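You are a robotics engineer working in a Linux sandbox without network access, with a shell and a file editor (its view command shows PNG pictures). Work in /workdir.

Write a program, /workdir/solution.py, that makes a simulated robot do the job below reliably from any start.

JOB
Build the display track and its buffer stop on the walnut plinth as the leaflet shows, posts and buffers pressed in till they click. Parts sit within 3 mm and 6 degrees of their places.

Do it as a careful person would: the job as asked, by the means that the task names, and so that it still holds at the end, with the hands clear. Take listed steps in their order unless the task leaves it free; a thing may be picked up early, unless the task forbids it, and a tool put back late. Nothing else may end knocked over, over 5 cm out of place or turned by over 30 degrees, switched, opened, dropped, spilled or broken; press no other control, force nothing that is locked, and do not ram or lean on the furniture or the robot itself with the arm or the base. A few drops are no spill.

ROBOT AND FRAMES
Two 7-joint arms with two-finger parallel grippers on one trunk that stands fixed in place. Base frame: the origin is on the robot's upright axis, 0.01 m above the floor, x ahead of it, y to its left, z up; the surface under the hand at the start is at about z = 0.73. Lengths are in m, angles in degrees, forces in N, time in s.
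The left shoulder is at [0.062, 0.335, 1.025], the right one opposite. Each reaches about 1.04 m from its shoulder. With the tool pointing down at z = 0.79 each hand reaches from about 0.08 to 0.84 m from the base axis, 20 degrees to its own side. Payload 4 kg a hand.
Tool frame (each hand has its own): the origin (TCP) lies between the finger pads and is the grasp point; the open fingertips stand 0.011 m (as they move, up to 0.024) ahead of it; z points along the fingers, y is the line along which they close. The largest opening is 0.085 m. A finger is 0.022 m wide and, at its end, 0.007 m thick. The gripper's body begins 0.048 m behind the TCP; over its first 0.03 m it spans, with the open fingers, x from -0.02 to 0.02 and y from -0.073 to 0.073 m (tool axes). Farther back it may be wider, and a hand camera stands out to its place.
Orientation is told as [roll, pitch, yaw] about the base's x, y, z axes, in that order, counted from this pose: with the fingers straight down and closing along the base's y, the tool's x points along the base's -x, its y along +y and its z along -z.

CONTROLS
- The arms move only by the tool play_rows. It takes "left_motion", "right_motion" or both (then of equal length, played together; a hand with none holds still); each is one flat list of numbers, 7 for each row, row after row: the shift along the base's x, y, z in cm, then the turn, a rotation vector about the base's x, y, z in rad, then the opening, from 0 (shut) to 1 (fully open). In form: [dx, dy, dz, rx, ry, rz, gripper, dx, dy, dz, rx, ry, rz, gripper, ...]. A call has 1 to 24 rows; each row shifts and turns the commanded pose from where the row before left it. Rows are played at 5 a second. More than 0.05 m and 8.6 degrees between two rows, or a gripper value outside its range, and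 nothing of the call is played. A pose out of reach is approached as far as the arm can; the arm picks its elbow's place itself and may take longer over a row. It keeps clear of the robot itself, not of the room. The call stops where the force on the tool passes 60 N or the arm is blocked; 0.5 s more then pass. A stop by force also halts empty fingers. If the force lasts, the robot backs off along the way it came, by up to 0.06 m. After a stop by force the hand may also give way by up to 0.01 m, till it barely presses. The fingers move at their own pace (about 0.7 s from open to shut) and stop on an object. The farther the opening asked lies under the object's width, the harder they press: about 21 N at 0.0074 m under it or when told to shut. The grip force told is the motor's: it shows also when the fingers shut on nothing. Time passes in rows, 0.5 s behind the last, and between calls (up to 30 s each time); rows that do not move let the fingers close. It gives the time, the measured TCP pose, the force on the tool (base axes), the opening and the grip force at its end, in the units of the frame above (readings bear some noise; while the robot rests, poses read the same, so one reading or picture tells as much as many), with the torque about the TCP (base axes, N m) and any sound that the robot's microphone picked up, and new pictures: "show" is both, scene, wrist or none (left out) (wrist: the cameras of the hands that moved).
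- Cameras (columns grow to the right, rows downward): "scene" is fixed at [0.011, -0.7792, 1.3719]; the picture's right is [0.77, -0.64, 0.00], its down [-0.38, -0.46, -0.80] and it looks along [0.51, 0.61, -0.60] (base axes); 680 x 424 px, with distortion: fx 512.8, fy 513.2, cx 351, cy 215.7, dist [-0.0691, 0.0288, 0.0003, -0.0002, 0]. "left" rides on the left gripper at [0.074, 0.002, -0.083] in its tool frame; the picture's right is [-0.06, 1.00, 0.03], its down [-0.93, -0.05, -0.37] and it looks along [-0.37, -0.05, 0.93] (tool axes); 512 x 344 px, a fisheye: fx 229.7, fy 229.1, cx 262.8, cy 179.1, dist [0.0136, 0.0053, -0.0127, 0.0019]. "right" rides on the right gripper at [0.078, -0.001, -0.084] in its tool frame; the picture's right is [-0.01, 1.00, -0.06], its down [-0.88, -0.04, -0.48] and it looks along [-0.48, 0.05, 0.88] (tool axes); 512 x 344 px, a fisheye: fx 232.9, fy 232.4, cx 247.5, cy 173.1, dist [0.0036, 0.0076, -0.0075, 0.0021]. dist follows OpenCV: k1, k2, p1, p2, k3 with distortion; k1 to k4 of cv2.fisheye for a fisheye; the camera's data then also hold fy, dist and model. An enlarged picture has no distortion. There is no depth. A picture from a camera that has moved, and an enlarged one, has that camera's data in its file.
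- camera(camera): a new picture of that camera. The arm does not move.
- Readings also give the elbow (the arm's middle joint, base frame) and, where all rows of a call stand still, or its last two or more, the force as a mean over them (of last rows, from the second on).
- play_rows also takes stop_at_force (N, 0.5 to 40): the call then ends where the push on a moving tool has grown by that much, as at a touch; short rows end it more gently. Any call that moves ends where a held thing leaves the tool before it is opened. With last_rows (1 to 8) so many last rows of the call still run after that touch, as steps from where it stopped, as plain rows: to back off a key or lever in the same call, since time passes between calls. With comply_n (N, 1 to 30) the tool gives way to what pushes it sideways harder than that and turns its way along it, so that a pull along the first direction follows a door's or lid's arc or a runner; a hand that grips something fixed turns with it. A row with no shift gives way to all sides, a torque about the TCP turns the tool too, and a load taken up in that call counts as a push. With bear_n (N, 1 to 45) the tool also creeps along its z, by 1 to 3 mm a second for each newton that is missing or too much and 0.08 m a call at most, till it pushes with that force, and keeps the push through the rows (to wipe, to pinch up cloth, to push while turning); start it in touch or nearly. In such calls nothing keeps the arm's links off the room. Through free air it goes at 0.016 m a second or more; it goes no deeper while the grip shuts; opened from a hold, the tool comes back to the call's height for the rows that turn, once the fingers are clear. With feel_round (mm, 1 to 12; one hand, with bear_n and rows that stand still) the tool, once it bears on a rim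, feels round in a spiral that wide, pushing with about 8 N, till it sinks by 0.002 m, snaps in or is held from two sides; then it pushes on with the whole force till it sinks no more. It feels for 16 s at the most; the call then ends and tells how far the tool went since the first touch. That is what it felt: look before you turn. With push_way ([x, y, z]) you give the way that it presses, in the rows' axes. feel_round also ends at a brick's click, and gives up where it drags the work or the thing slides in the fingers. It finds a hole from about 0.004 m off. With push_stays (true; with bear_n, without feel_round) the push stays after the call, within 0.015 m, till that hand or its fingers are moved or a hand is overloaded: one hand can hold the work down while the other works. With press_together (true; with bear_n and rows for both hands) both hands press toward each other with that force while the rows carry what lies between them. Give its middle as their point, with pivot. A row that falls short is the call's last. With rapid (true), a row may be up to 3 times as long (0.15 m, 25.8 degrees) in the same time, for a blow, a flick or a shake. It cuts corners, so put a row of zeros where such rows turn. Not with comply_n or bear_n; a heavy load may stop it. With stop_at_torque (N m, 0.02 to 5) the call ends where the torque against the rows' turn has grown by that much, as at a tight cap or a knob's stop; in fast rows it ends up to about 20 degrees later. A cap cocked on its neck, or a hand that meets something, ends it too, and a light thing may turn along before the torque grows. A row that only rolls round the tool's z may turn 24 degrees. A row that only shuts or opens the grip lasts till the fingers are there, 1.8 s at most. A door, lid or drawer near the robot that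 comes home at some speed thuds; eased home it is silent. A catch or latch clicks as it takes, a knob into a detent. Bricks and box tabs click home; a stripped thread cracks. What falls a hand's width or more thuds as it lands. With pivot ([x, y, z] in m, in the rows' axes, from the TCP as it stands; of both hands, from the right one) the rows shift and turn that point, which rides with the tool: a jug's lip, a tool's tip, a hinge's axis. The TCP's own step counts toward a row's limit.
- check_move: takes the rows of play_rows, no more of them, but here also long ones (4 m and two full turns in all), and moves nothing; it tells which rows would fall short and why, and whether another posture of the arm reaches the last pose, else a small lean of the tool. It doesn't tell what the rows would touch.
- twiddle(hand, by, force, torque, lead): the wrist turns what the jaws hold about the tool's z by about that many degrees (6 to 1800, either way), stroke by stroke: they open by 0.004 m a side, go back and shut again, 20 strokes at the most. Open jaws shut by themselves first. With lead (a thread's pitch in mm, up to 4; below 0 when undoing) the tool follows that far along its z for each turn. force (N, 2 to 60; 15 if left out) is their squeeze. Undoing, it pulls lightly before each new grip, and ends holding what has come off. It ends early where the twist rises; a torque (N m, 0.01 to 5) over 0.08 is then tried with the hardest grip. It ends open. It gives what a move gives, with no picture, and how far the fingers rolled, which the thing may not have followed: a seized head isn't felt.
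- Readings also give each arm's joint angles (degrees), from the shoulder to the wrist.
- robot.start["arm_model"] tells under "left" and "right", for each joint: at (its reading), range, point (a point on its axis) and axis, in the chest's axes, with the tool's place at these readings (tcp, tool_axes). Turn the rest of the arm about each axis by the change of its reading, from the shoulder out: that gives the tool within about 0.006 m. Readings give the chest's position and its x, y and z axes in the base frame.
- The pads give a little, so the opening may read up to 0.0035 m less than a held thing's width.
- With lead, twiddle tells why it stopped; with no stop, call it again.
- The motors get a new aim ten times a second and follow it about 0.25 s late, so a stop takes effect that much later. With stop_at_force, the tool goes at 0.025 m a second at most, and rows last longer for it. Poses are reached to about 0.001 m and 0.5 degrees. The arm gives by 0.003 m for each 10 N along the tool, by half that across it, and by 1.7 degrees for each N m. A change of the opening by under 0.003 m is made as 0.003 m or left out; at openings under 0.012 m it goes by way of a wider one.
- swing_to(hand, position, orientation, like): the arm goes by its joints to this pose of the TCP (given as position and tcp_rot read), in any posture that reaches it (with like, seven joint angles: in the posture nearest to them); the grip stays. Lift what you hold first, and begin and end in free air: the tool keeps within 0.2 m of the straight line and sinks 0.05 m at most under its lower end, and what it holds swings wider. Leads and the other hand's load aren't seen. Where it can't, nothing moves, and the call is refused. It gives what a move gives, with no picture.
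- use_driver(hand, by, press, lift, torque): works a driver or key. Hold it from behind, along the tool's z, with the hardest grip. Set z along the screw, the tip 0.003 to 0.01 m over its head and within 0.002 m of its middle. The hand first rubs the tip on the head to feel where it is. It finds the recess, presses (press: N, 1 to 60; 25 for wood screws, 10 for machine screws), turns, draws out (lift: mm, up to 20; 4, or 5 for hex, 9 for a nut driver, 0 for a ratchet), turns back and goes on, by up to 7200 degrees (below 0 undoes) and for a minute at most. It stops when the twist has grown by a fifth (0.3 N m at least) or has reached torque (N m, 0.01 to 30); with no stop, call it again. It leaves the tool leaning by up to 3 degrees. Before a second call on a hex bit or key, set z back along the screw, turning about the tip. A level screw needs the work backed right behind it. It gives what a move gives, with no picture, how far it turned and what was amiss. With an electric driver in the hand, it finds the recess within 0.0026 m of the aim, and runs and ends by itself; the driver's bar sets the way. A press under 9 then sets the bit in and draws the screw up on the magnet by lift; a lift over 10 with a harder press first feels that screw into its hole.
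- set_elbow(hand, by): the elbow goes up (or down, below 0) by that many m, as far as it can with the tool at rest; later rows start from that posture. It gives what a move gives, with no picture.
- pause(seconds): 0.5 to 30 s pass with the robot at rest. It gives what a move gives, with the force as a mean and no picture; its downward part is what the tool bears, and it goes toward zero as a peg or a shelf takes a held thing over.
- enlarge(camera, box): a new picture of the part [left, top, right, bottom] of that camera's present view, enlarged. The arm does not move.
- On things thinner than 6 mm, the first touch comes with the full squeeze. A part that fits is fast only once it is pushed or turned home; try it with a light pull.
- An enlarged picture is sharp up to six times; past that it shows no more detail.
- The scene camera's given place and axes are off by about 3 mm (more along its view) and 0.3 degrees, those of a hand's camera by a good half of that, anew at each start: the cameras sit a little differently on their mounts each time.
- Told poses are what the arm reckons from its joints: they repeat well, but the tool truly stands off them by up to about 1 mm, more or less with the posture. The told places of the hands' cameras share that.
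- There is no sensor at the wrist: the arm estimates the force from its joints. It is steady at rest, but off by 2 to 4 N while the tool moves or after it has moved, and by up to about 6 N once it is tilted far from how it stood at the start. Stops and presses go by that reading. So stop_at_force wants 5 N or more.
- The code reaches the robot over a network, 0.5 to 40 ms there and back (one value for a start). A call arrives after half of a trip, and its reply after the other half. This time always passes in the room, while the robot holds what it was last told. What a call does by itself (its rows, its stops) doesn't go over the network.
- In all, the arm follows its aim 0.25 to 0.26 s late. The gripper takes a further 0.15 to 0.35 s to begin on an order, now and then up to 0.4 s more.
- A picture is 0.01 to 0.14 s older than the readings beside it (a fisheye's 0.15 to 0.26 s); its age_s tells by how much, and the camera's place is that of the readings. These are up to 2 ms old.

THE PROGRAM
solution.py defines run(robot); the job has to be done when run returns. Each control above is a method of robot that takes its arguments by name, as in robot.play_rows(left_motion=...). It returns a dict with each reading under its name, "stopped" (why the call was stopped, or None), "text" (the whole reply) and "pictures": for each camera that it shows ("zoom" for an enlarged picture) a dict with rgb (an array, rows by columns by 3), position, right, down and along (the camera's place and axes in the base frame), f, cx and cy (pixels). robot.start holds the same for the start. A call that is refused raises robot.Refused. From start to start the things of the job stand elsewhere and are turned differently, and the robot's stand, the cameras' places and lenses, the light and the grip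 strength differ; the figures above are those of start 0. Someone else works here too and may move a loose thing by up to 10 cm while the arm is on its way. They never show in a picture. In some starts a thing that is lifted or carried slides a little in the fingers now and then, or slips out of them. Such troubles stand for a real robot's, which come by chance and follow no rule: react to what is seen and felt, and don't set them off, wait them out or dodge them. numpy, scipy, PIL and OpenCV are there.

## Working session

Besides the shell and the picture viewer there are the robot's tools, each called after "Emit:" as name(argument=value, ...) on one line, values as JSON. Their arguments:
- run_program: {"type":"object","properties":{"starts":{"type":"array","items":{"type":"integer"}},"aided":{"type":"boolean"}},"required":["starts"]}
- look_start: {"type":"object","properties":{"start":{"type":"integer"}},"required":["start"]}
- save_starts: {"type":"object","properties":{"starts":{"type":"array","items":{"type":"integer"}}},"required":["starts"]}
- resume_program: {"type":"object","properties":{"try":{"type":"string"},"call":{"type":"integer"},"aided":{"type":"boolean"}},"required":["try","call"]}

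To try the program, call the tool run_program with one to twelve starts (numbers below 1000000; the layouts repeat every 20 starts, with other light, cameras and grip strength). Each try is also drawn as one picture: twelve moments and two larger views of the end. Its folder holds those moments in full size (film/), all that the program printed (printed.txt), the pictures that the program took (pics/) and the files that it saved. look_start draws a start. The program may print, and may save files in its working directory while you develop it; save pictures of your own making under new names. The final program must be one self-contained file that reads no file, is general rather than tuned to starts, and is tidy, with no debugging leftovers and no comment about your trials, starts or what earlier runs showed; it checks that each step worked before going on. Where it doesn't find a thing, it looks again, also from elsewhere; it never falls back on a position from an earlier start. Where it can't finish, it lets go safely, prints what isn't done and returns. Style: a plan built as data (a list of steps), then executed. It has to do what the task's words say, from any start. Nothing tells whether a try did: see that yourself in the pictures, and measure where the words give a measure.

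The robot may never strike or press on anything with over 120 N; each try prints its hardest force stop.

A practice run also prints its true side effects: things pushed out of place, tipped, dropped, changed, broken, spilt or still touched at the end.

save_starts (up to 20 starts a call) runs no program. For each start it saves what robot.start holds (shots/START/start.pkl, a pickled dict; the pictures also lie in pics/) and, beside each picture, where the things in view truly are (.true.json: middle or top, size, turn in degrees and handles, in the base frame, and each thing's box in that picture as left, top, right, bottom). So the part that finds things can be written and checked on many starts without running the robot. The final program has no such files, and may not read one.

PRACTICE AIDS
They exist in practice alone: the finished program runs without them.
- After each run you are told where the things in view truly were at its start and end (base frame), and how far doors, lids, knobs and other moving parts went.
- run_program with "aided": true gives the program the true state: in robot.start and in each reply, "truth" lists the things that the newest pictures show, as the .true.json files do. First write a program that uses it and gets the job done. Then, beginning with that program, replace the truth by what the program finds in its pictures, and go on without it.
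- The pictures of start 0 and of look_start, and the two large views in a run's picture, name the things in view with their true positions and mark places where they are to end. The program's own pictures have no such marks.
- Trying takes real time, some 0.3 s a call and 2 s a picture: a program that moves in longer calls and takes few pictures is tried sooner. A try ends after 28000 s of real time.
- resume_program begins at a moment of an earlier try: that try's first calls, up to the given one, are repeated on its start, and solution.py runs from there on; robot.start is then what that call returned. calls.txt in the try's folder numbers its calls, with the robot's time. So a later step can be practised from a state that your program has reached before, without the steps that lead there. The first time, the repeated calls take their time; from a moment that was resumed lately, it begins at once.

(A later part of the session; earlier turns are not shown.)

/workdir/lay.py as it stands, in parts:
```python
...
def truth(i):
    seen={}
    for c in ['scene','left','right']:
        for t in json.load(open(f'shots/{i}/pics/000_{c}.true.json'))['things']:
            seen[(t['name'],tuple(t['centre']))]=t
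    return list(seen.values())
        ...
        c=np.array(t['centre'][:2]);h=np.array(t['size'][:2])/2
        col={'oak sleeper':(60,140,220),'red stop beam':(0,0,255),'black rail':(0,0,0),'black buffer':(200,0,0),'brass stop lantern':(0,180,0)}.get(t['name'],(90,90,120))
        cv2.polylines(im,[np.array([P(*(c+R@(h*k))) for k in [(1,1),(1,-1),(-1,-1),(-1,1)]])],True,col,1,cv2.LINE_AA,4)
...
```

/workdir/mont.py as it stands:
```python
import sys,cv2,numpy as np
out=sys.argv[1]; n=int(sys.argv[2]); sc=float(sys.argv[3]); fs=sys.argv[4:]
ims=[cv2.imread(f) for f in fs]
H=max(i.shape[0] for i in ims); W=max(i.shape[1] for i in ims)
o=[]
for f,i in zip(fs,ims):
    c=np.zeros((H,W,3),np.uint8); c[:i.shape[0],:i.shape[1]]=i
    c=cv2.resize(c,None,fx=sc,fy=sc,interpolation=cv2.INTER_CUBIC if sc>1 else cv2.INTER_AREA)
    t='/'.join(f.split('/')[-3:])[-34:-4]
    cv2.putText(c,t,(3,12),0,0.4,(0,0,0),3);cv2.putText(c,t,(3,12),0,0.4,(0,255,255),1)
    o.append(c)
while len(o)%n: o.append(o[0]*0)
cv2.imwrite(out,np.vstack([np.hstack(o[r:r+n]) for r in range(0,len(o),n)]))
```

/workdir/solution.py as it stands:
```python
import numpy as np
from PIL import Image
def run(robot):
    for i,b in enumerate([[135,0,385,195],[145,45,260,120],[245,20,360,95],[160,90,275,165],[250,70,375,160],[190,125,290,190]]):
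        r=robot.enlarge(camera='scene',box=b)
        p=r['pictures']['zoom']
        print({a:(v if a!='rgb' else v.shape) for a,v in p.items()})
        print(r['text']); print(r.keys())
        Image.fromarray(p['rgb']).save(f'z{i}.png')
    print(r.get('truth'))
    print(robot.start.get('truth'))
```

View /tmp/m.png

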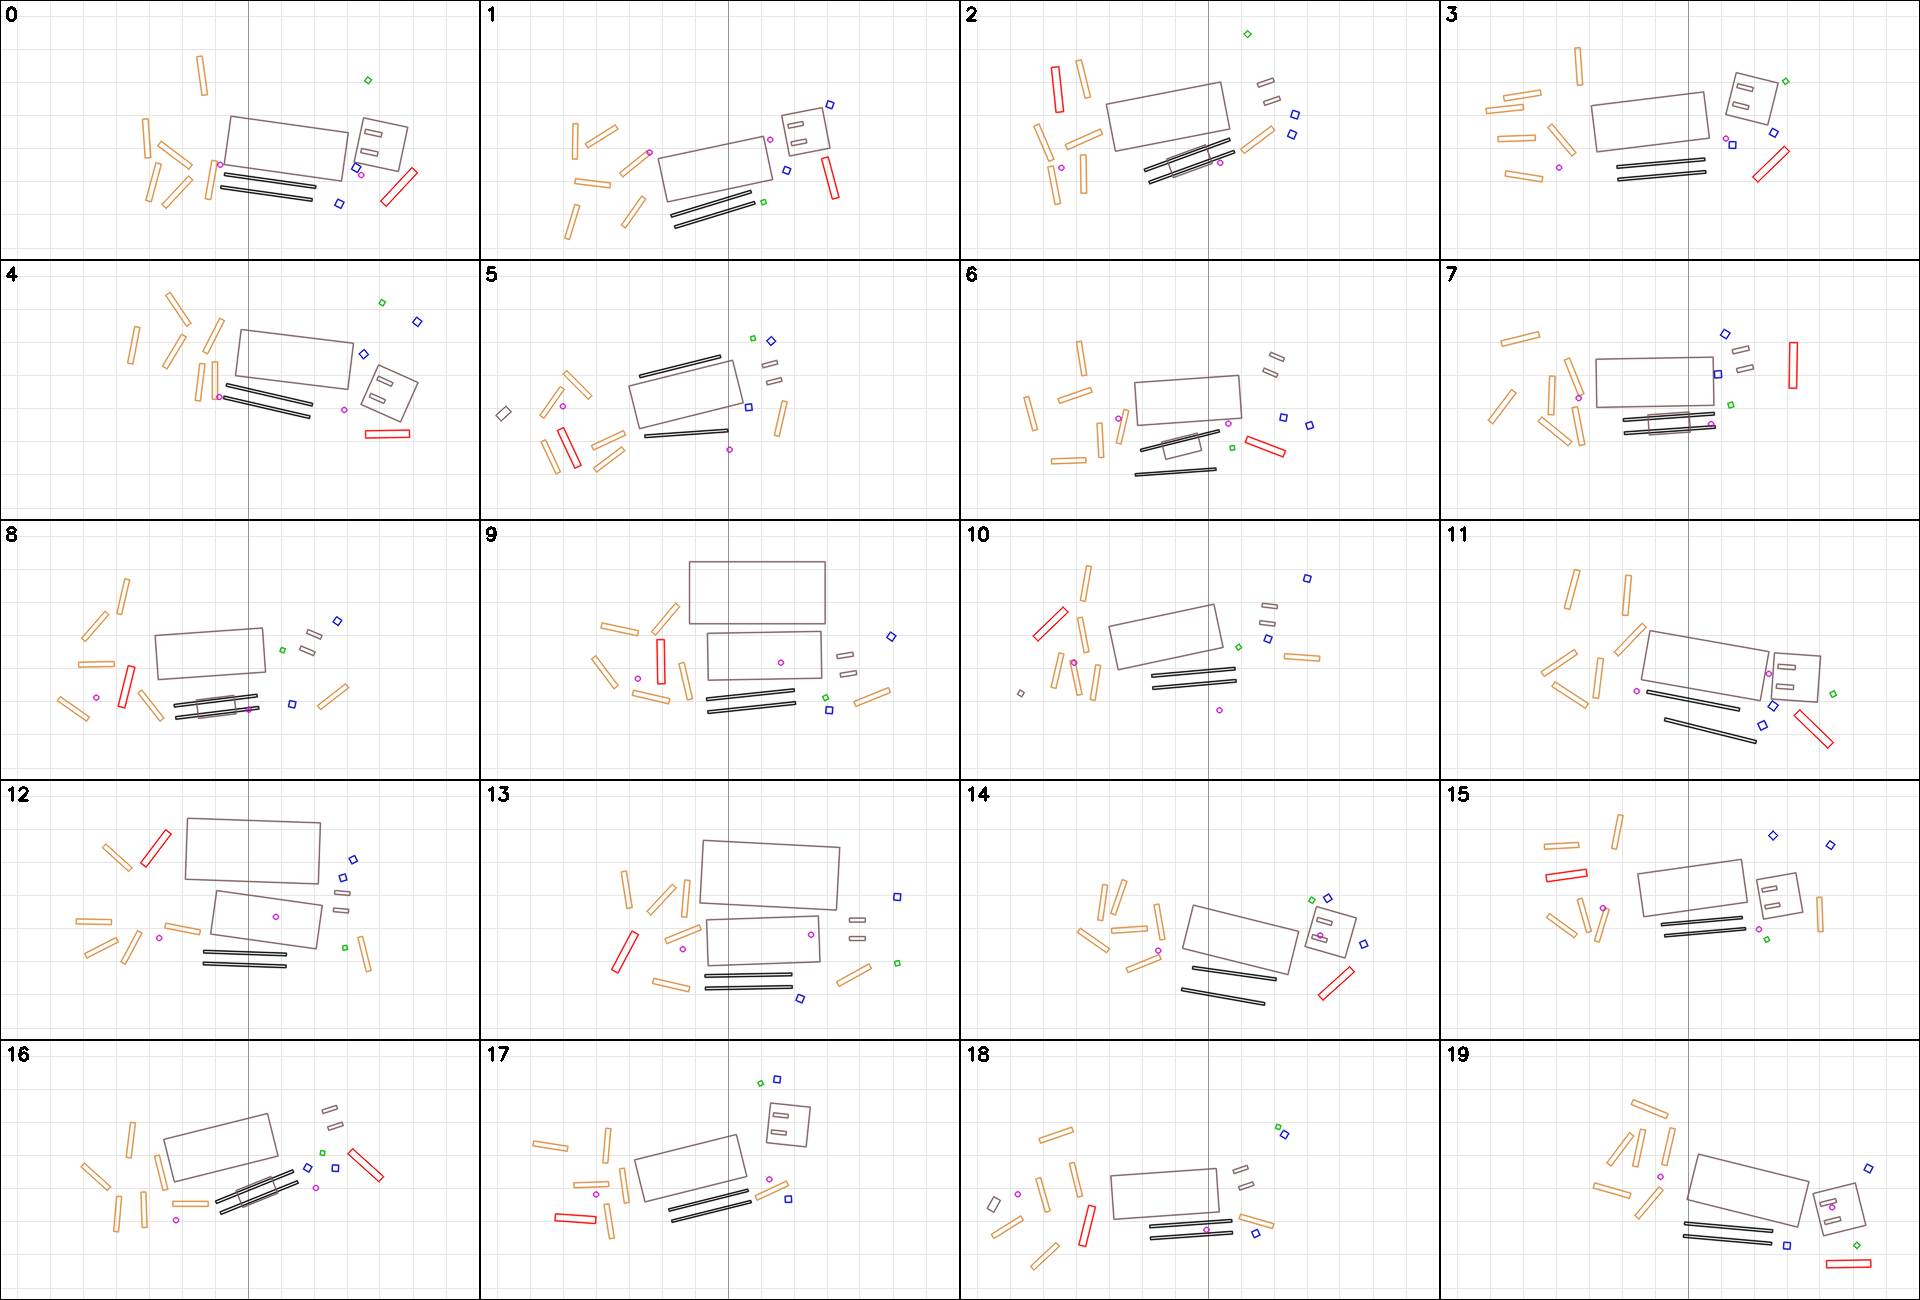

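Emit:
save_starts(starts=[20,21,22,23,25,30,40,45,50,60,65,70,1000,1005,1010,54321,777777,999990,123454,31])

```text
shots/20: start.pkl, pics/000_scene.true.json, pics/000_right.true.json, pics/000_left.true.json
shots/21: start.pkl, pics/000_scene.true.json, pics/000_right.true.json, pics/000_left.true.json
shots/22: start.pkl, pics/000_scene.true.json, pics/000_right.true.json, pics/000_left.true.json
shots/23: start.pkl, pics/000_scene.true.json, pics/000_right.true.json, pics/000_left.true.json
shots/25: start.pkl, pics/000_scene.true.json, pics/000_right.true.json, pics/000_left.true.json
shots/30: start.pkl, pics/000_scene.true.json, pics/000_right.true.json, pics/000_left.true.json
shots/40: start.pkl, pics/000_scene.true.json, pics/000_right.true.json, pics/000_left.true.json
shots/45: start.pkl, pics/000_scene.true.json, pics/000_right.true.json, pics/000_left.true.json
shots/50: start.pkl, pics/000_scene.true.json, pics/000_right.true.json, pics/000_left.true.json
shots/60: start.pkl, pics/000_scene.true.json, pics/000_right.true.json, pics/000_left.true.json
shots/65: start.pkl, pics/000_scene.true.json, pics/000_right.true.json, pics/000_left.true.json
shots/70: start.pkl, pics/000_scene.true.json, pics/000_right.true.json, pics/000_left.true.json
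shots/1000: start.pkl, pics/000_scene.true.json, pics/000_right.true.json, pics/000_left.true.json
shots/1005: start.pkl, pics/000_scene.true.json, pics/000_right.true.json, pics/000_left.true.json
shots/1010: start.pkl, pics/000_scene.true.json, pics/000_right.true.json, pics/000_left.true.json
shots/54321: start.pkl, pics/000_scene.true.json, pics/000_right.true.json, pics/000_left.true.json
shots/777777: start.pkl, pics/000_scene.true.json, pics/000_right.true.json, pics/000_left.true.json
shots/999990: start.pkl, pics/000_scene.true.json, pics/000_right.true.json, pics/000_left.true.json
shots/123454: start.pkl, pics/000_scene.true.json, pics/000_right.true.json, pics/000_left.true.json
shots/31: start.pkl, pics/000_scene.true.json, pics/000_right.true.json, pics/000_left.true.json
```

```bash
cd /workdir; python3 lay.py 20 40 60 1000 25 45 65 1005 30 50 70 1010 21 54321 22 23 777777 999990 123454 31 | cut -c1-130; python3 -c "
from lay import *
for i in (9,12,13):
  for t in truth(i):
    if t['size'][0]>.36 or t['size'][1]>.3: print(t)"
```

```text
20 [0.501, -0.116, 0.741] 0.359 -98.0 [0.73, 0.751] | tilts [] n 16 [(0.9912, 0.0), (1.0754, 0.0)] {'scene': (680, 408, 'rad'), 'r
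40 [0.501, -0.116, 0.741] 0.359 -98.0 [0.73, 0.751] | tilts [] n 16 [(0.982, 0.0), (1.0083, 0.1)] {'scene': (680, 556, 'rad'), 'ri
60 [0.501, -0.116, 0.741] 0.359 -98.0 [0.73, 0.751] | tilts [] n 16 [(1.0002, 0.1), (1.0776, 0.0)] {'scene': (680, 551, 'rad'), 'r
1000 [0.501, -0.116, 0.741] 0.359 -98.0 [0.73, 0.751] | tilts [] n 16 [(1.0599, -0.1), (1.0021, 0.0)] {'scene': (680, 516, 'rad'),
25 [0.544, 0.127, 0.748] 0.324 -76.0 [0.739, 0.758] | tilts [] n 16 [(1.0105, 0.0), (1.0616, 0.0)] {'scene': (680, 471, 'rad'), 'r
45 [0.544, 0.127, 0.748] 0.324 -76.0 [0.739, 0.758] | tilts [] n 16 [(1.0737, 0.1), (1.084, 0.1)] {'scene': (680, 539, 'rad'), 'ri
65 [0.544, 0.127, 0.748] 0.324 -76.0 [0.739, 0.758] | tilts [] n 16 [(1.0666, 0.0), (1.0293, 0.1)] {'scene': (680, 523, 'rad'), 'r
1005 [0.544, 0.127, 0.748] 0.324 -76.0 [0.739, 0.758] | tilts [] n 16 [(1.0418, 0.0), (1.0199, -0.1)] {'scene': (680, 472, 'rad'),
30 [0.597, 0.127, 0.758] 0.325 102.0 [0.749, 0.768] | tilts [] n 16 [(1.0652, 0.1), (1.0229, 0.0)] {'scene': (680, 443, 'rad'), 'r
50 [0.597, 0.127, 0.758] 0.325 102.0 [0.749, 0.768] | tilts [] n 16 [(1.013, -0.1), (1.0818, 0.0)] {'scene': (680, 556, 'rad'), 'r
70 [0.597, 0.127, 0.758] 0.325 102.0 [0.749, 0.768] | tilts [] n 16 [(1.0395, 0.0), (1.0511, -0.1)] {'scene': (680, 464, 'rad'), '
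1010 [0.597, 0.127, 0.758] 0.325 102.0 [0.749, 0.768] | tilts [] n 16 [(1.0995, 0.0), (1.0174, 0.0)] {'scene': (680, 532, 'rad'), 
21 [0.439, 0.038, 0.744] 0.326 -78.0 [0.735, 0.754] | tilts [] n 16 [(1.0519, 0.0), (1.0109, -0.2)] {'scene': (680, 471, 'rad'), '
54321 [0.439, 0.038, 0.744] 0.326 -78.0 [0.735, 0.754] | tilts [] n 16 [(0.988, 0.0), (1.0453, -0.1)] {'scene': (680, 590, 'rad'),
22 [0.598, 0.121, 0.759] 0.353 -79.0 [0.748, 0.769] | tilts [] n 16 [(1.0721, 0.0), (1.0042, 0.0)] {'scene': (680, 433, 'rad'), 'r
23 [0.582, 0.114, 0.744] 0.343 -83.0 [0.734, 0.754] | tilts [] n 16 [(1.0276, 0.1), (0.987, 0.0)] {'scene': (680, 519, 'rad'), 'ri
777777 [0.563, 0.113, 0.752] 0.318 -76.0 [0.743, 0.761] | tilts [] n 16 [(1.0219, 0.0), (1.0335, 0.0)] {'scene': (680, 579, 'rad')
999990 [0.597, 0.127, 0.758] 0.325 102.0 [0.749, 0.768] | tilts [] n 16 [(1.0631, 0.0), (1.0623, -0.1)] {'scene': (680, 562, 'rad'
123454 [0.467, -0.099, 0.747] 0.329 -104.0 [0.737, 0.757] | tilts [] n 16 [(1.0496, 0.0), (1.0472, -0.1)] {'scene': (680, 562, 'ra
31 [0.51, -0.052, 0.751] 0.366 -100.0 [0.74, 0.762] | tilts [] n 16 [(0.9822, 0.0), (0.9949, 0.0)] {'scene': (680, 579, 'rad'), 'r
{'name': 'display track leaflet', 'centre': [0.731, -0.089, 0.869], 'size': [0.411, 0.188, 0.26], 'yaw': -90.0, 'tilt': 0, 'foot_top_z': [0.739, 0.999], 'box': [148, 173, 433, 354]}
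{'name': 'display track leaflet', 'centre': [0.736, -0.015, 0.873], 'size': [0.403, 0.185, 0.255], 'yaw': -92.0, 'tilt': 0, 'foot_top_z': [0.745, 1.0], 'box': [157, 172, 486, 380]}
{'name': 'display track leaflet', 'centre': [0.663, -0.127, 0.864], 'size': [0.414, 0.19, 0.261], 'yaw': -93.0, 'tilt': 0, 'foot_top_z': [0.733, 0.995], 'box': [174, 172, 488, 401]}
```

View /tmp/m.png

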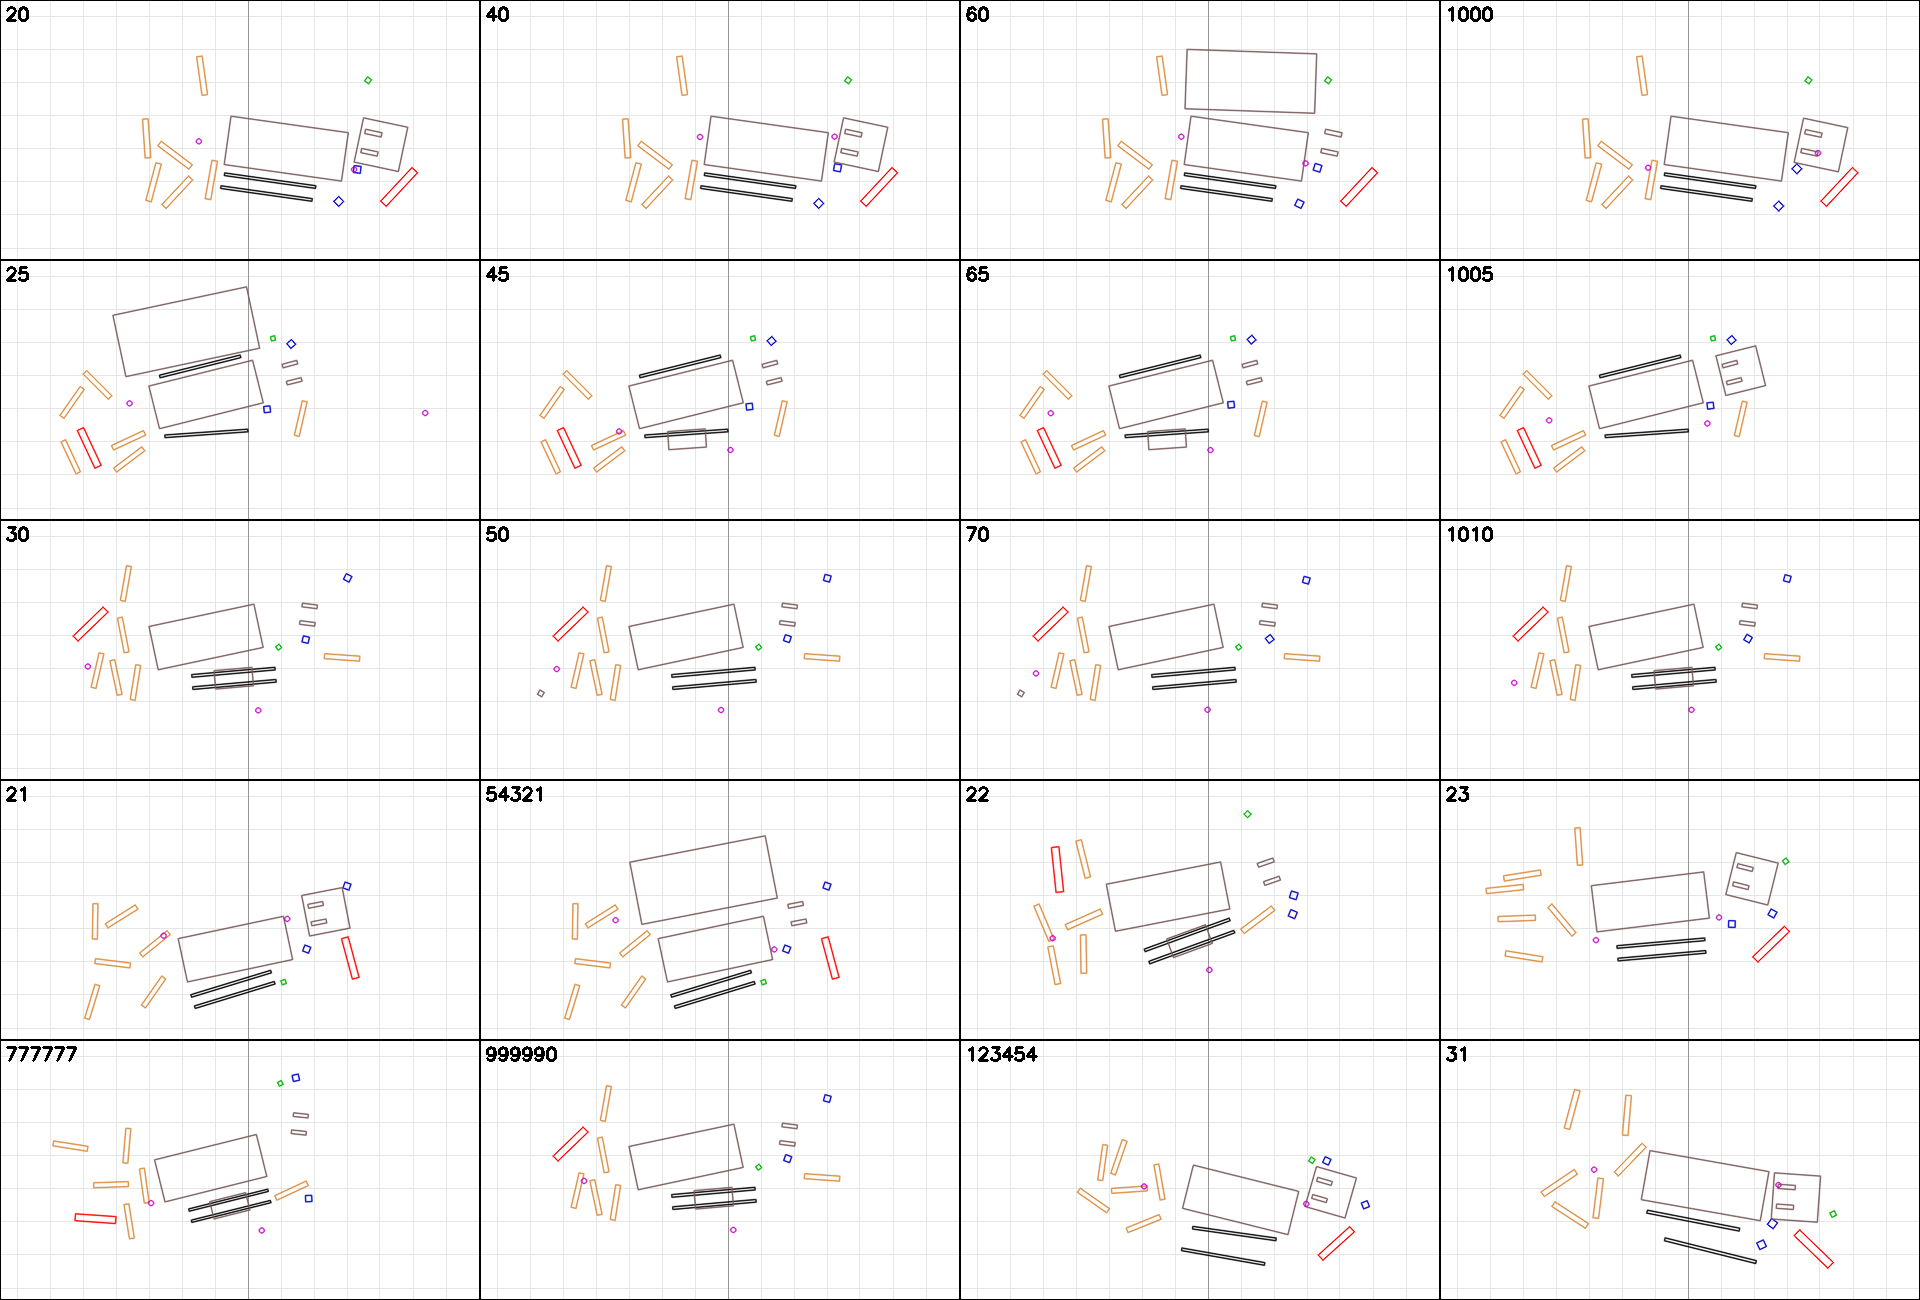

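```bash
mkdir -p /workdir/dev && cd /workdir && cat > dev/xlib.py <<'E'
import numpy as np, cv2, pickle, time
from scipy.spatial.transform import Rotation as Rot
R0=np.diag([-1.,1,-1])
def rz(d): return Rot.from_euler('z',d,degrees=True).as_matrix()
def ry(d): return Rot.from_euler('y',d,degrees=True).as_matrix()
def rx(d): return Rot.from_euler('x',d,degrees=True).as_matrix()
def project(p,X):
    X=np.atleast_2d(X); A=np.array([p['right'],p['down'],p['along']]); c=(X-p['position'])@A.T
    if p.get('model')=='fisheye':
        r=np.hypot(c[:,0],c[:,1])+1e-12; t=np.arctan2(r,c[:,2]); k=p['dist']
        d=t*(1+k[0]*t**2+k[1]*t**4+k[2]*t**6+k[3]*t**8)/r
        return np.c_[p['cx']+p['f']*d*c[:,0],p['cy']+p['fy']*d*c[:,1]]
    return np.c_[p['cx']+p['f']*c[:,0]/c[:,2],p['cy']+p.get('fy',p['f'])*c[:,1]/c[:,2]]
class X:
    def __init__(s,robot):
        s.r=robot; s.last=robot.start; s.g={h:min(1,robot.start[h+'_gripper_width']/.085) for h in('left','right')}; s.log=[]
    def pose(s,h):
        return np.array(s.last[h+'_position']),Rot.from_euler('xyz',s.last[h+'_tcp_rot'],degrees=True).as_matrix()@R0
    def show(s,h,tag=''):
        l=s.last; print(tag,'t',l['time_s'],l[h+'_position'],l[h+'_tcp_rot'],'F',l[h+'_contact_force'],'T',l[h+'_ft_torque'],'w',l[h+'_gripper_width'],l[h+'_grip_force'],l['stopped'],{k:v for k,v in l.items() if not k.startswith(('left','right','chest')) and k not in('text','truth','pictures','time_s','stopped')})
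    def go(s,h,p=None,R=None,g=None,v=.03,w=8,**kw):
        p0,Ra=s.pose(h); p=p0 if p is None else np.array(p); R=Ra if R is None else R
        if g is not None: s.g[h]=g/.085
        rv=Rot.from_matrix(R@Ra.T).as_rotvec()
        n=int(max(1,np.ceil(np.linalg.norm(p-p0)/v),np.ceil(np.degrees(np.linalg.norm(rv))/w)))
        row=[float(a) for a in [*(p-p0)*100/n,*rv/n,s.g[h]]]
        while n>0:
            k=min(n,24); n-=k
            s.last=s.r.play_rows(**{h+'_motion':row*k},**kw)
            if s.last['stopped']: break
        return s.last
    def rows(s,h,rows,**kw):
        s.last=s.r.play_rows(**{h+'_motion':[float(a) for r in rows for a in (list(r)+[0,0,0,0,0,0])[:6]+[s.g[h]]]},**kw); return s.last
    def cam(s,h,tag=''):
        r=s.r.camera(camera=h); p=r['pictures'][h]; s.log.append((tag,p,{k:v for k,v in s.last.items() if k!='pictures'},r.get('truth'))); s.truth=r.get('truth'); return p
    def zoom(s,h,c,half,tag='',p=None):
        p=p or s.cam(h,tag+'_wide')
        u=project(p,c)[0]; a=p['f']*half/np.linalg.norm(np.array(c)-p['position'])
        H,W=p['rgb'].shape[:2]
        b=[max(0,u[0]-a),max(0,u[1]-a*H/W),min(W,u[0]+a),min(H,u[1]+a*H/W)]
        try: r=s.r.enlarge(camera=h,box=[int(round(x)) for x in b])
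        except s.r.Refused as e: print('refused',tag,b,e); return p
        z=r['pictures']['zoom']; print(tag,np.round(b),r['text'][:12],z['f'],z['cx'],z['cy'],z['rgb'].shape,z['along'],p['along'])
        s.log.append((tag,z,{k:v for k,v in s.last.items() if k!='pictures'},r.get('truth'))); cv2.imwrite(f'x_{tag}.png',z['rgb'][:,:,::-1]); return p
    def save(s): pickle.dump(s.log,open('log.pkl','wb'))
    def find(s,name,T=None): return [t for t in (T or s.r.start['truth']) if name in t['name']]
E
cat > dev/e1.py <<'E'
def run(robot):
    x=X(robot); h='right'
    def view(c,yaw,tilt,d,half,tag,h='right'):
        c=np.array(c); R=rz(yaw)@ry(-tilt)@R0
        p0,_=x.pose(h); p=c-R@np.array([0.02,0,d])
        x.go(h,[*p0[:2],max(p0[2],.9)]); x.go(h,[*p[:2],max(p[2],.9)],R); x.go(h,p,R); x.show(h,tag); print('  want',p.round(4))
        return x.zoom(h,c,half,tag)
    b=x.find('beam')[0]['centre']
    view(b,44,0,.08,.085,'beam_a'); view(b,44,30,.08,.085,'beam_b'); view(b,-60,0,.08,.11,'beam_c'); view(b,-136,30,.08,.085,'beam_d')
    b=x.find('black buffer')[1]['centre']
    view(b,0,0,.05,.03,'buf_a'); view(b,-60,0,.05,.03,'buf_b'); view(b,60,30,.06,.03,'buf_c')
    b=x.find('post')[0]['centre']
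    view(b,-14,35,.10,.08,'post_a'); view(b,-14,0,.10,.08,'post_b'); view(b,60,10,.10,.08,'post_c')
    b=x.find('lantern')[0]['centre']
    view(b,20,30,.08,.04,'lan_a'); view(b,20,0,.08,.04,'lan_b')
    b=np.array(x.find('plinth')[0]['centre']); u=rz(-83)[:,0]
    p=view(b+u*.11,7,0,.12,.12,'pl_a'); x.zoom(h,b+u*.135+rz(-83)[:,1]*-.05+[0,0,.01],.03,'pl_hole',p)
    p=view(b,7,0,.24,.2,'pl_b'); x.zoom(h,b+u*.09,.11,'pl_c',p); x.zoom(h,b-u*.09,.11,'pl_d',p)
    b=np.array(x.find('rail')[0]['centre']); u=rz(-85)[:,0]
    view(b+u*.13+[.02,0,0],80,30,.07,.04,'rail_a'); view(b+[.02,0,0],5,0,.15,.15,'rail_b')
    x.go(h,[.45,-.25,1.0],R0)
    t=x.find('sleeper')[4]; b=t['centre']
    view(b,-50,0,.06,.07,'sl_a','left'); view(b,-50,35,.07,.07,'sl_b','left')
    x.save()
E
cat dev/xlib.py dev/e1.py > solution.py
```

```text
(no output)
```

Emit:
run_program(starts=[3], aided=true)

```text
start 3: the program ran to its end; ended at 87 s after 94 calls; force stops 0; side effects: none; picture: runs/004_start3/film.png
truly, at the start (base frame, m): walnut track plinth middle [0.582, 0.114, 0.744], turned -83.0 degrees; oak sleeper middle [0.532, 0.519, 0.742], turned 2.0 degrees; oak sleeper middle [0.621, 0.555, 0.742], turned -174.0 degrees; oak sleeper middle [0.662, 0.502, 0.742], turned 9.0 degrees; oak sleeper middle [0.75, 0.331, 0.742], turned -86.0 degrees; oak sleeper middle [0.527, 0.382, 0.742], turned -50.0 degrees; oak sleeper middle [0.417, 0.497, 0.742], turned -9.0 degrees; black rail middle [0.419, 0.079, 0.749], turned -85.0 degrees; black rail middle [0.457, 0.082, 0.749], turned -85.0 degrees; red stop beam middle [0.454, -0.252, 0.741], turned -46.0 degrees; brass stop lantern middle [0.705, -0.296, 0.752], turned -145.0 degrees; buffer stop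 post middle [0.631, -0.16, 0.779], turned 76.0 degrees; buffer stop post middle [0.686, -0.173, 0.779], turned 76.0 degrees; black buffer middle [0.549, -0.26, 0.742], turned 152.0 degrees; black buffer middle [0.512, -0.135, 0.742], turned 88.0 degrees; buffer parts holder middle [0.652, -0.194, 0.742], turned -104.0 degrees
truly, at the end (base frame, m): walnut track plinth middle [0.582, 0.114, 0.744], turned -83.0 degrees; oak sleeper middle [0.532, 0.519, 0.742], turned 2.0 degrees; oak sleeper middle [0.621, 0.555, 0.742], turned -174.0 degrees; oak sleeper middle [0.662, 0.502, 0.742], turned 9.0 degrees; oak sleeper middle [0.75, 0.331, 0.742], turned -86.0 degrees; oak sleeper middle [0.527, 0.382, 0.742], turned -50.0 degrees; oak sleeper middle [0.417, 0.497, 0.742], turned -9.0 degrees; black rail middle [0.419, 0.079, 0.749], turned -85.0 degrees; black rail middle [0.457, 0.082, 0.749], turned -85.0 degrees; red stop beam middle [0.454, -0.252, 0.741], turned -46.0 degrees; brass stop lantern middle [0.705, -0.296, 0.752], turned -145.0 degrees; buffer stop post middle [0.631, -0.16, 0.779], turned 76.0 degrees; buffer stop post middle [0.686, -0.173, 0.779], turned 76.0 degrees; black buffer middle [0.549, -0.26, 0.742], turned 152.0 degrees; black buffer middle [0.512, -0.135, 0.742], turned 88.0 degrees; walnut valve chest middle [0.578, 0.676, 0.754], turned -70.0 degrees
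.3] T [-0.04, 0.22, 0.06] w 0.0853 0.0 None {}
  want [ 0.6837 -0.3038  0.8313]
lan_a [202. 118. 306. 188.] 4.72 times;  1078.2 320.2 373.8 (512, 512, 3) [ 0.7626  0.3365 -0.5524] [ 0.7627  0.3365 -0.5523]
lan_b t 56.9 [0.7241, -0.2887, 0.8316] [0.1, -0.2, 19.8] F [-0.8, 0.9, -1.1] T [-0.06, -0.2, -0.15] w 0.0853 0.0 None {}
  want [ 0.7238 -0.2892  0.832 ]
lan_b [201. 118. 305. 188.] 4.72 times;  1077.0 325.1 373.6 (512, 512, 3) [ 0.4019  0.2002 -0.8935] [ 0.4019  0.2002 -0.8935]
pl_a t 61.9 [0.6156, 0.0061, 0.8646] [0.2, 0.1, 6.9] F [0.0, -0.9, -1.2] T [0.17, 0.0, 0.06] w 0.0853 0.1 None {}
  want [0.6153 0.0073 0.864 ]
pl_a [128.  52. 384. 224.] 1.60 times;  364.6 282.5 339.4 (512, 512, 3) [ 0.4319  0.1079 -0.8954] [ 0.4319  0.1077 -0.8955]
pl_hole [196.  60. 265. 107.] 6.55 times;  1495.1 522.5 924.0 (512, 512, 3) [ 0.432   0.1083 -0.8953] [ 0.4319  0.1077 -0.8955]
pl_b t 66.2 [0.6026, 0.0979, 0.97] [0.1, -0.2, 7.0] F [-0.2, 0.4, -0.6] T [-0.21, -0.04, 0.06] w 0.0853 0.0 None {}
  want [0.6019 0.1164 0.984 ]
pl_b [127.  21. 415. 214.] 1.27 times;  291.1 245.1 368.1 (512, 512, 3) [ 0.4371  0.1084 -0.8929] [ 0.4371  0.1084 -0.8929]
pl_c [129.  62. 283. 165.] 2.70 times;  615.7 463.6 465.2 (512, 512, 3) [ 0.4371  0.1084 -0.8929] [ 0.4371  0.1084 -0.8929]
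pl_d [258.  74. 409. 175.] 2.76 times;  630.2 25.4 433.7 (512, 512, 3) [ 0.4371  0.1084 -0.8929] [ 0.4371  0.1084 -0.8929]
rail_a t 71.2 [0.4474, -0.0677, 0.8191] [0.3, -30.0, 80.0] F [-0.2, 0.6, -1.1] T [-0.12, 0.18, 0.04] w 0.0853 0.1 None {}
  want [ 0.4473 -0.0679  0.8196]
rail_a [198. 122. 308. 196.] 4.46 times;  1019.5 321.7 339.2 (512, 512, 3) [ 0.0898  0.8282 -0.5532] [ 0.0898  0.8282 -0.5532]
rail_b t 75.8 [0.4596, 0.0811, 0.8988] [0.1, -0.1, 4.9] F [-1.2, -0.5, -0.4] T [0.05, -0.3, -0.03] w 0.0853 0.1 None {}
  want [0.4589 0.0807 0.899 ]
rail_b [115.  34. 397. 224.] 1.35 times;  309.1 281.6 350.6 (512, 512, 3) [ 0.4388  0.0917 -0.8939] [ 0.4388  0.0917 -0.8939]
sl_a t 82.8 [0.5395, 0.3667, 0.8018] [0.1, -0.3, -49.6] F [0.0, -1.1, 0.0] T [0.42, -0.02, 0.23] w 0.0853 0.0 None {}
  want [0.5399 0.3667 0.802 ]
sl_a [140.  68. 359. 215.] 2.04 times;  513.4 270.0 333.1 (512, 512, 3) [ 0.361  -0.3513 -0.8639] [ 0.361  -0.3513 -0.8639]
sl_b t 86.9 [0.5114, 0.4, 0.8105] [-0.3, -35.0, -49.8] F [-0.8, 0.8, -0.1] T [0.25, 0.07, 0.11] w 0.0853 0.1 None {}
  want [0.5117 0.4002 0.8108]
sl_b [146.  67. 354. 206.] 2.17 times;  544.1 269.2 349.0 (512, 512, 3) [ 0.6148 -0.6649 -0.4241] [ 0.6149 -0.665  -0.4239]
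```

```bash
cd /workdir; d=$(ls -d runs/* | tail -1); cut -c1-230 $d/printed.txt | head -24;  python3 mont.py /tmp/m.png 4 1 $d/x_{beam,buf,post,lan}*.png; python3 mont.py /tmp/m2.png 3 1.2 $d/x_{pl,rail,sl}*.png
```

```text
beam_a t 4.1 [0.4688, -0.2381, 0.8203] [0.1, 0.0, 44.0] F [-0.4, 1.1, 1.2] T [-0.21, -0.05, 0.03] w 0.0853 0.1 None {}
  want [ 0.4684 -0.2381  0.821 ]
beam_a [144.  79. 365. 227.] 2.00 times;  456.1 288.7 314.6 (512, 512, 3) [ 0.2823  0.3457 -0.8949] [ 0.2822  0.3457 -0.895 ]
beam_b t 8.3 [0.4381, -0.268, 0.8191] [0.1, -29.8, 44.0] F [-0.4, -0.5, -0.2] T [-0.01, 0.05, 0.15] w 0.0853 0.2 None {}
  want [ 0.4377 -0.2678  0.8203]
beam_b [144.  81. 365. 229.] 2.00 times;  457.2 288.7 309.6 (512, 512, 3) [ 0.5602  0.6142 -0.5559] [ 0.5602  0.6143 -0.5558]
beam_c t 14.3 [0.4641, -0.27, 0.8209] [-0.1, 0.1, -59.8] F [-0.6, 1.8, -0.1] T [-0.35, -0.13, 0.12] w 0.0853 0.2 None {}
  want [ 0.464  -0.2693  0.821 ]
beam_c [112.  57. 397. 249.] 1.40 times;  320.2 284.6 304.1 (512, 512, 3) [ 0.2657 -0.3566 -0.8956] [ 0.2657 -0.3566 -0.8956]
beam_d t 19.3 [0.4707, -0.2366, 0.8197] [0.0, -30.2, -136.0] F [0.9, 0.5, 1.1] T [-0.18, -0.18, -0.04] w 0.0853 0.1 None {}
  want [ 0.4703 -0.2362  0.8203]
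beam_d [142.  79. 363. 228.] 1.99 times;  455.2 294.2 313.5 (512, 512, 3) [-0.5625 -0.6161 -0.5514] [-0.5626 -0.6162 -0.5513]
buf_a t 26.0 [0.5323, -0.1352, 0.7924] [-0.1, 0.0, -0.1] F [0.9, 0.2, -0.8] T [-0.09, 0.13, 0.03] w 0.0853 0.1 None {}
  want [ 0.532 -0.135  0.792]
buf_a [207. 138. 299. 200.] 5.43 times;  1239.6 333.5 298.9 (512, 512, 3) [ 0.4437  0.0503 -0.8947] [ 0.4436  0.0503 -0.8947]
buf_b t 30.8 [0.5218, -0.1519, 0.7917] [0.0, 0.1, -59.8] F [-0.5, 0.4, 0.9] T [-0.14, 0.03, 0.04] w 0.0853 0.0 None {}
  want [ 0.522  -0.1523  0.792 ]
buf_b [206. 139. 298. 201.] 5.42 times;  1237.9 339.2 293.4 (512, 512, 3) [ 0.2673 -0.356  -0.8955] [ 0.2673 -0.356  -0.8955]
buf_c t 37.2 [0.5055, -0.1452, 0.804] [-0.1, -30.1, 60.1] F [-0.1, -0.6, -1.2] T [0.2, 0.04, 0.09] w 0.0853 0.1 None {}
  want [ 0.5057 -0.146   0.804 ]
buf_c [209. 134. 296. 192.] 5.73 times;  1308.9 340.7 337.1 (512, 512, 3) [ 0.3707  0.7463 -0.5528] [ 0.3707  0.7464 -0.5527]
post_a t 42.0 [0.5913, -0.1498, 0.873] [0.1, -35.3, -14.0] F [2.6, 1.0, -1.7] T [-0.13, 0.09, -0.11] w 0.0853 0.2 None {}
  want [ 0.5912 -0.1501  0.8724]
post_a [160.  81. 348. 207.] 2.41 times;  550.5 294.4 348.4 (512, 512, 3) [ 0.8655 -0.1608 -0.4744] [ 0.8656 -0.1608 -0.4742]
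```

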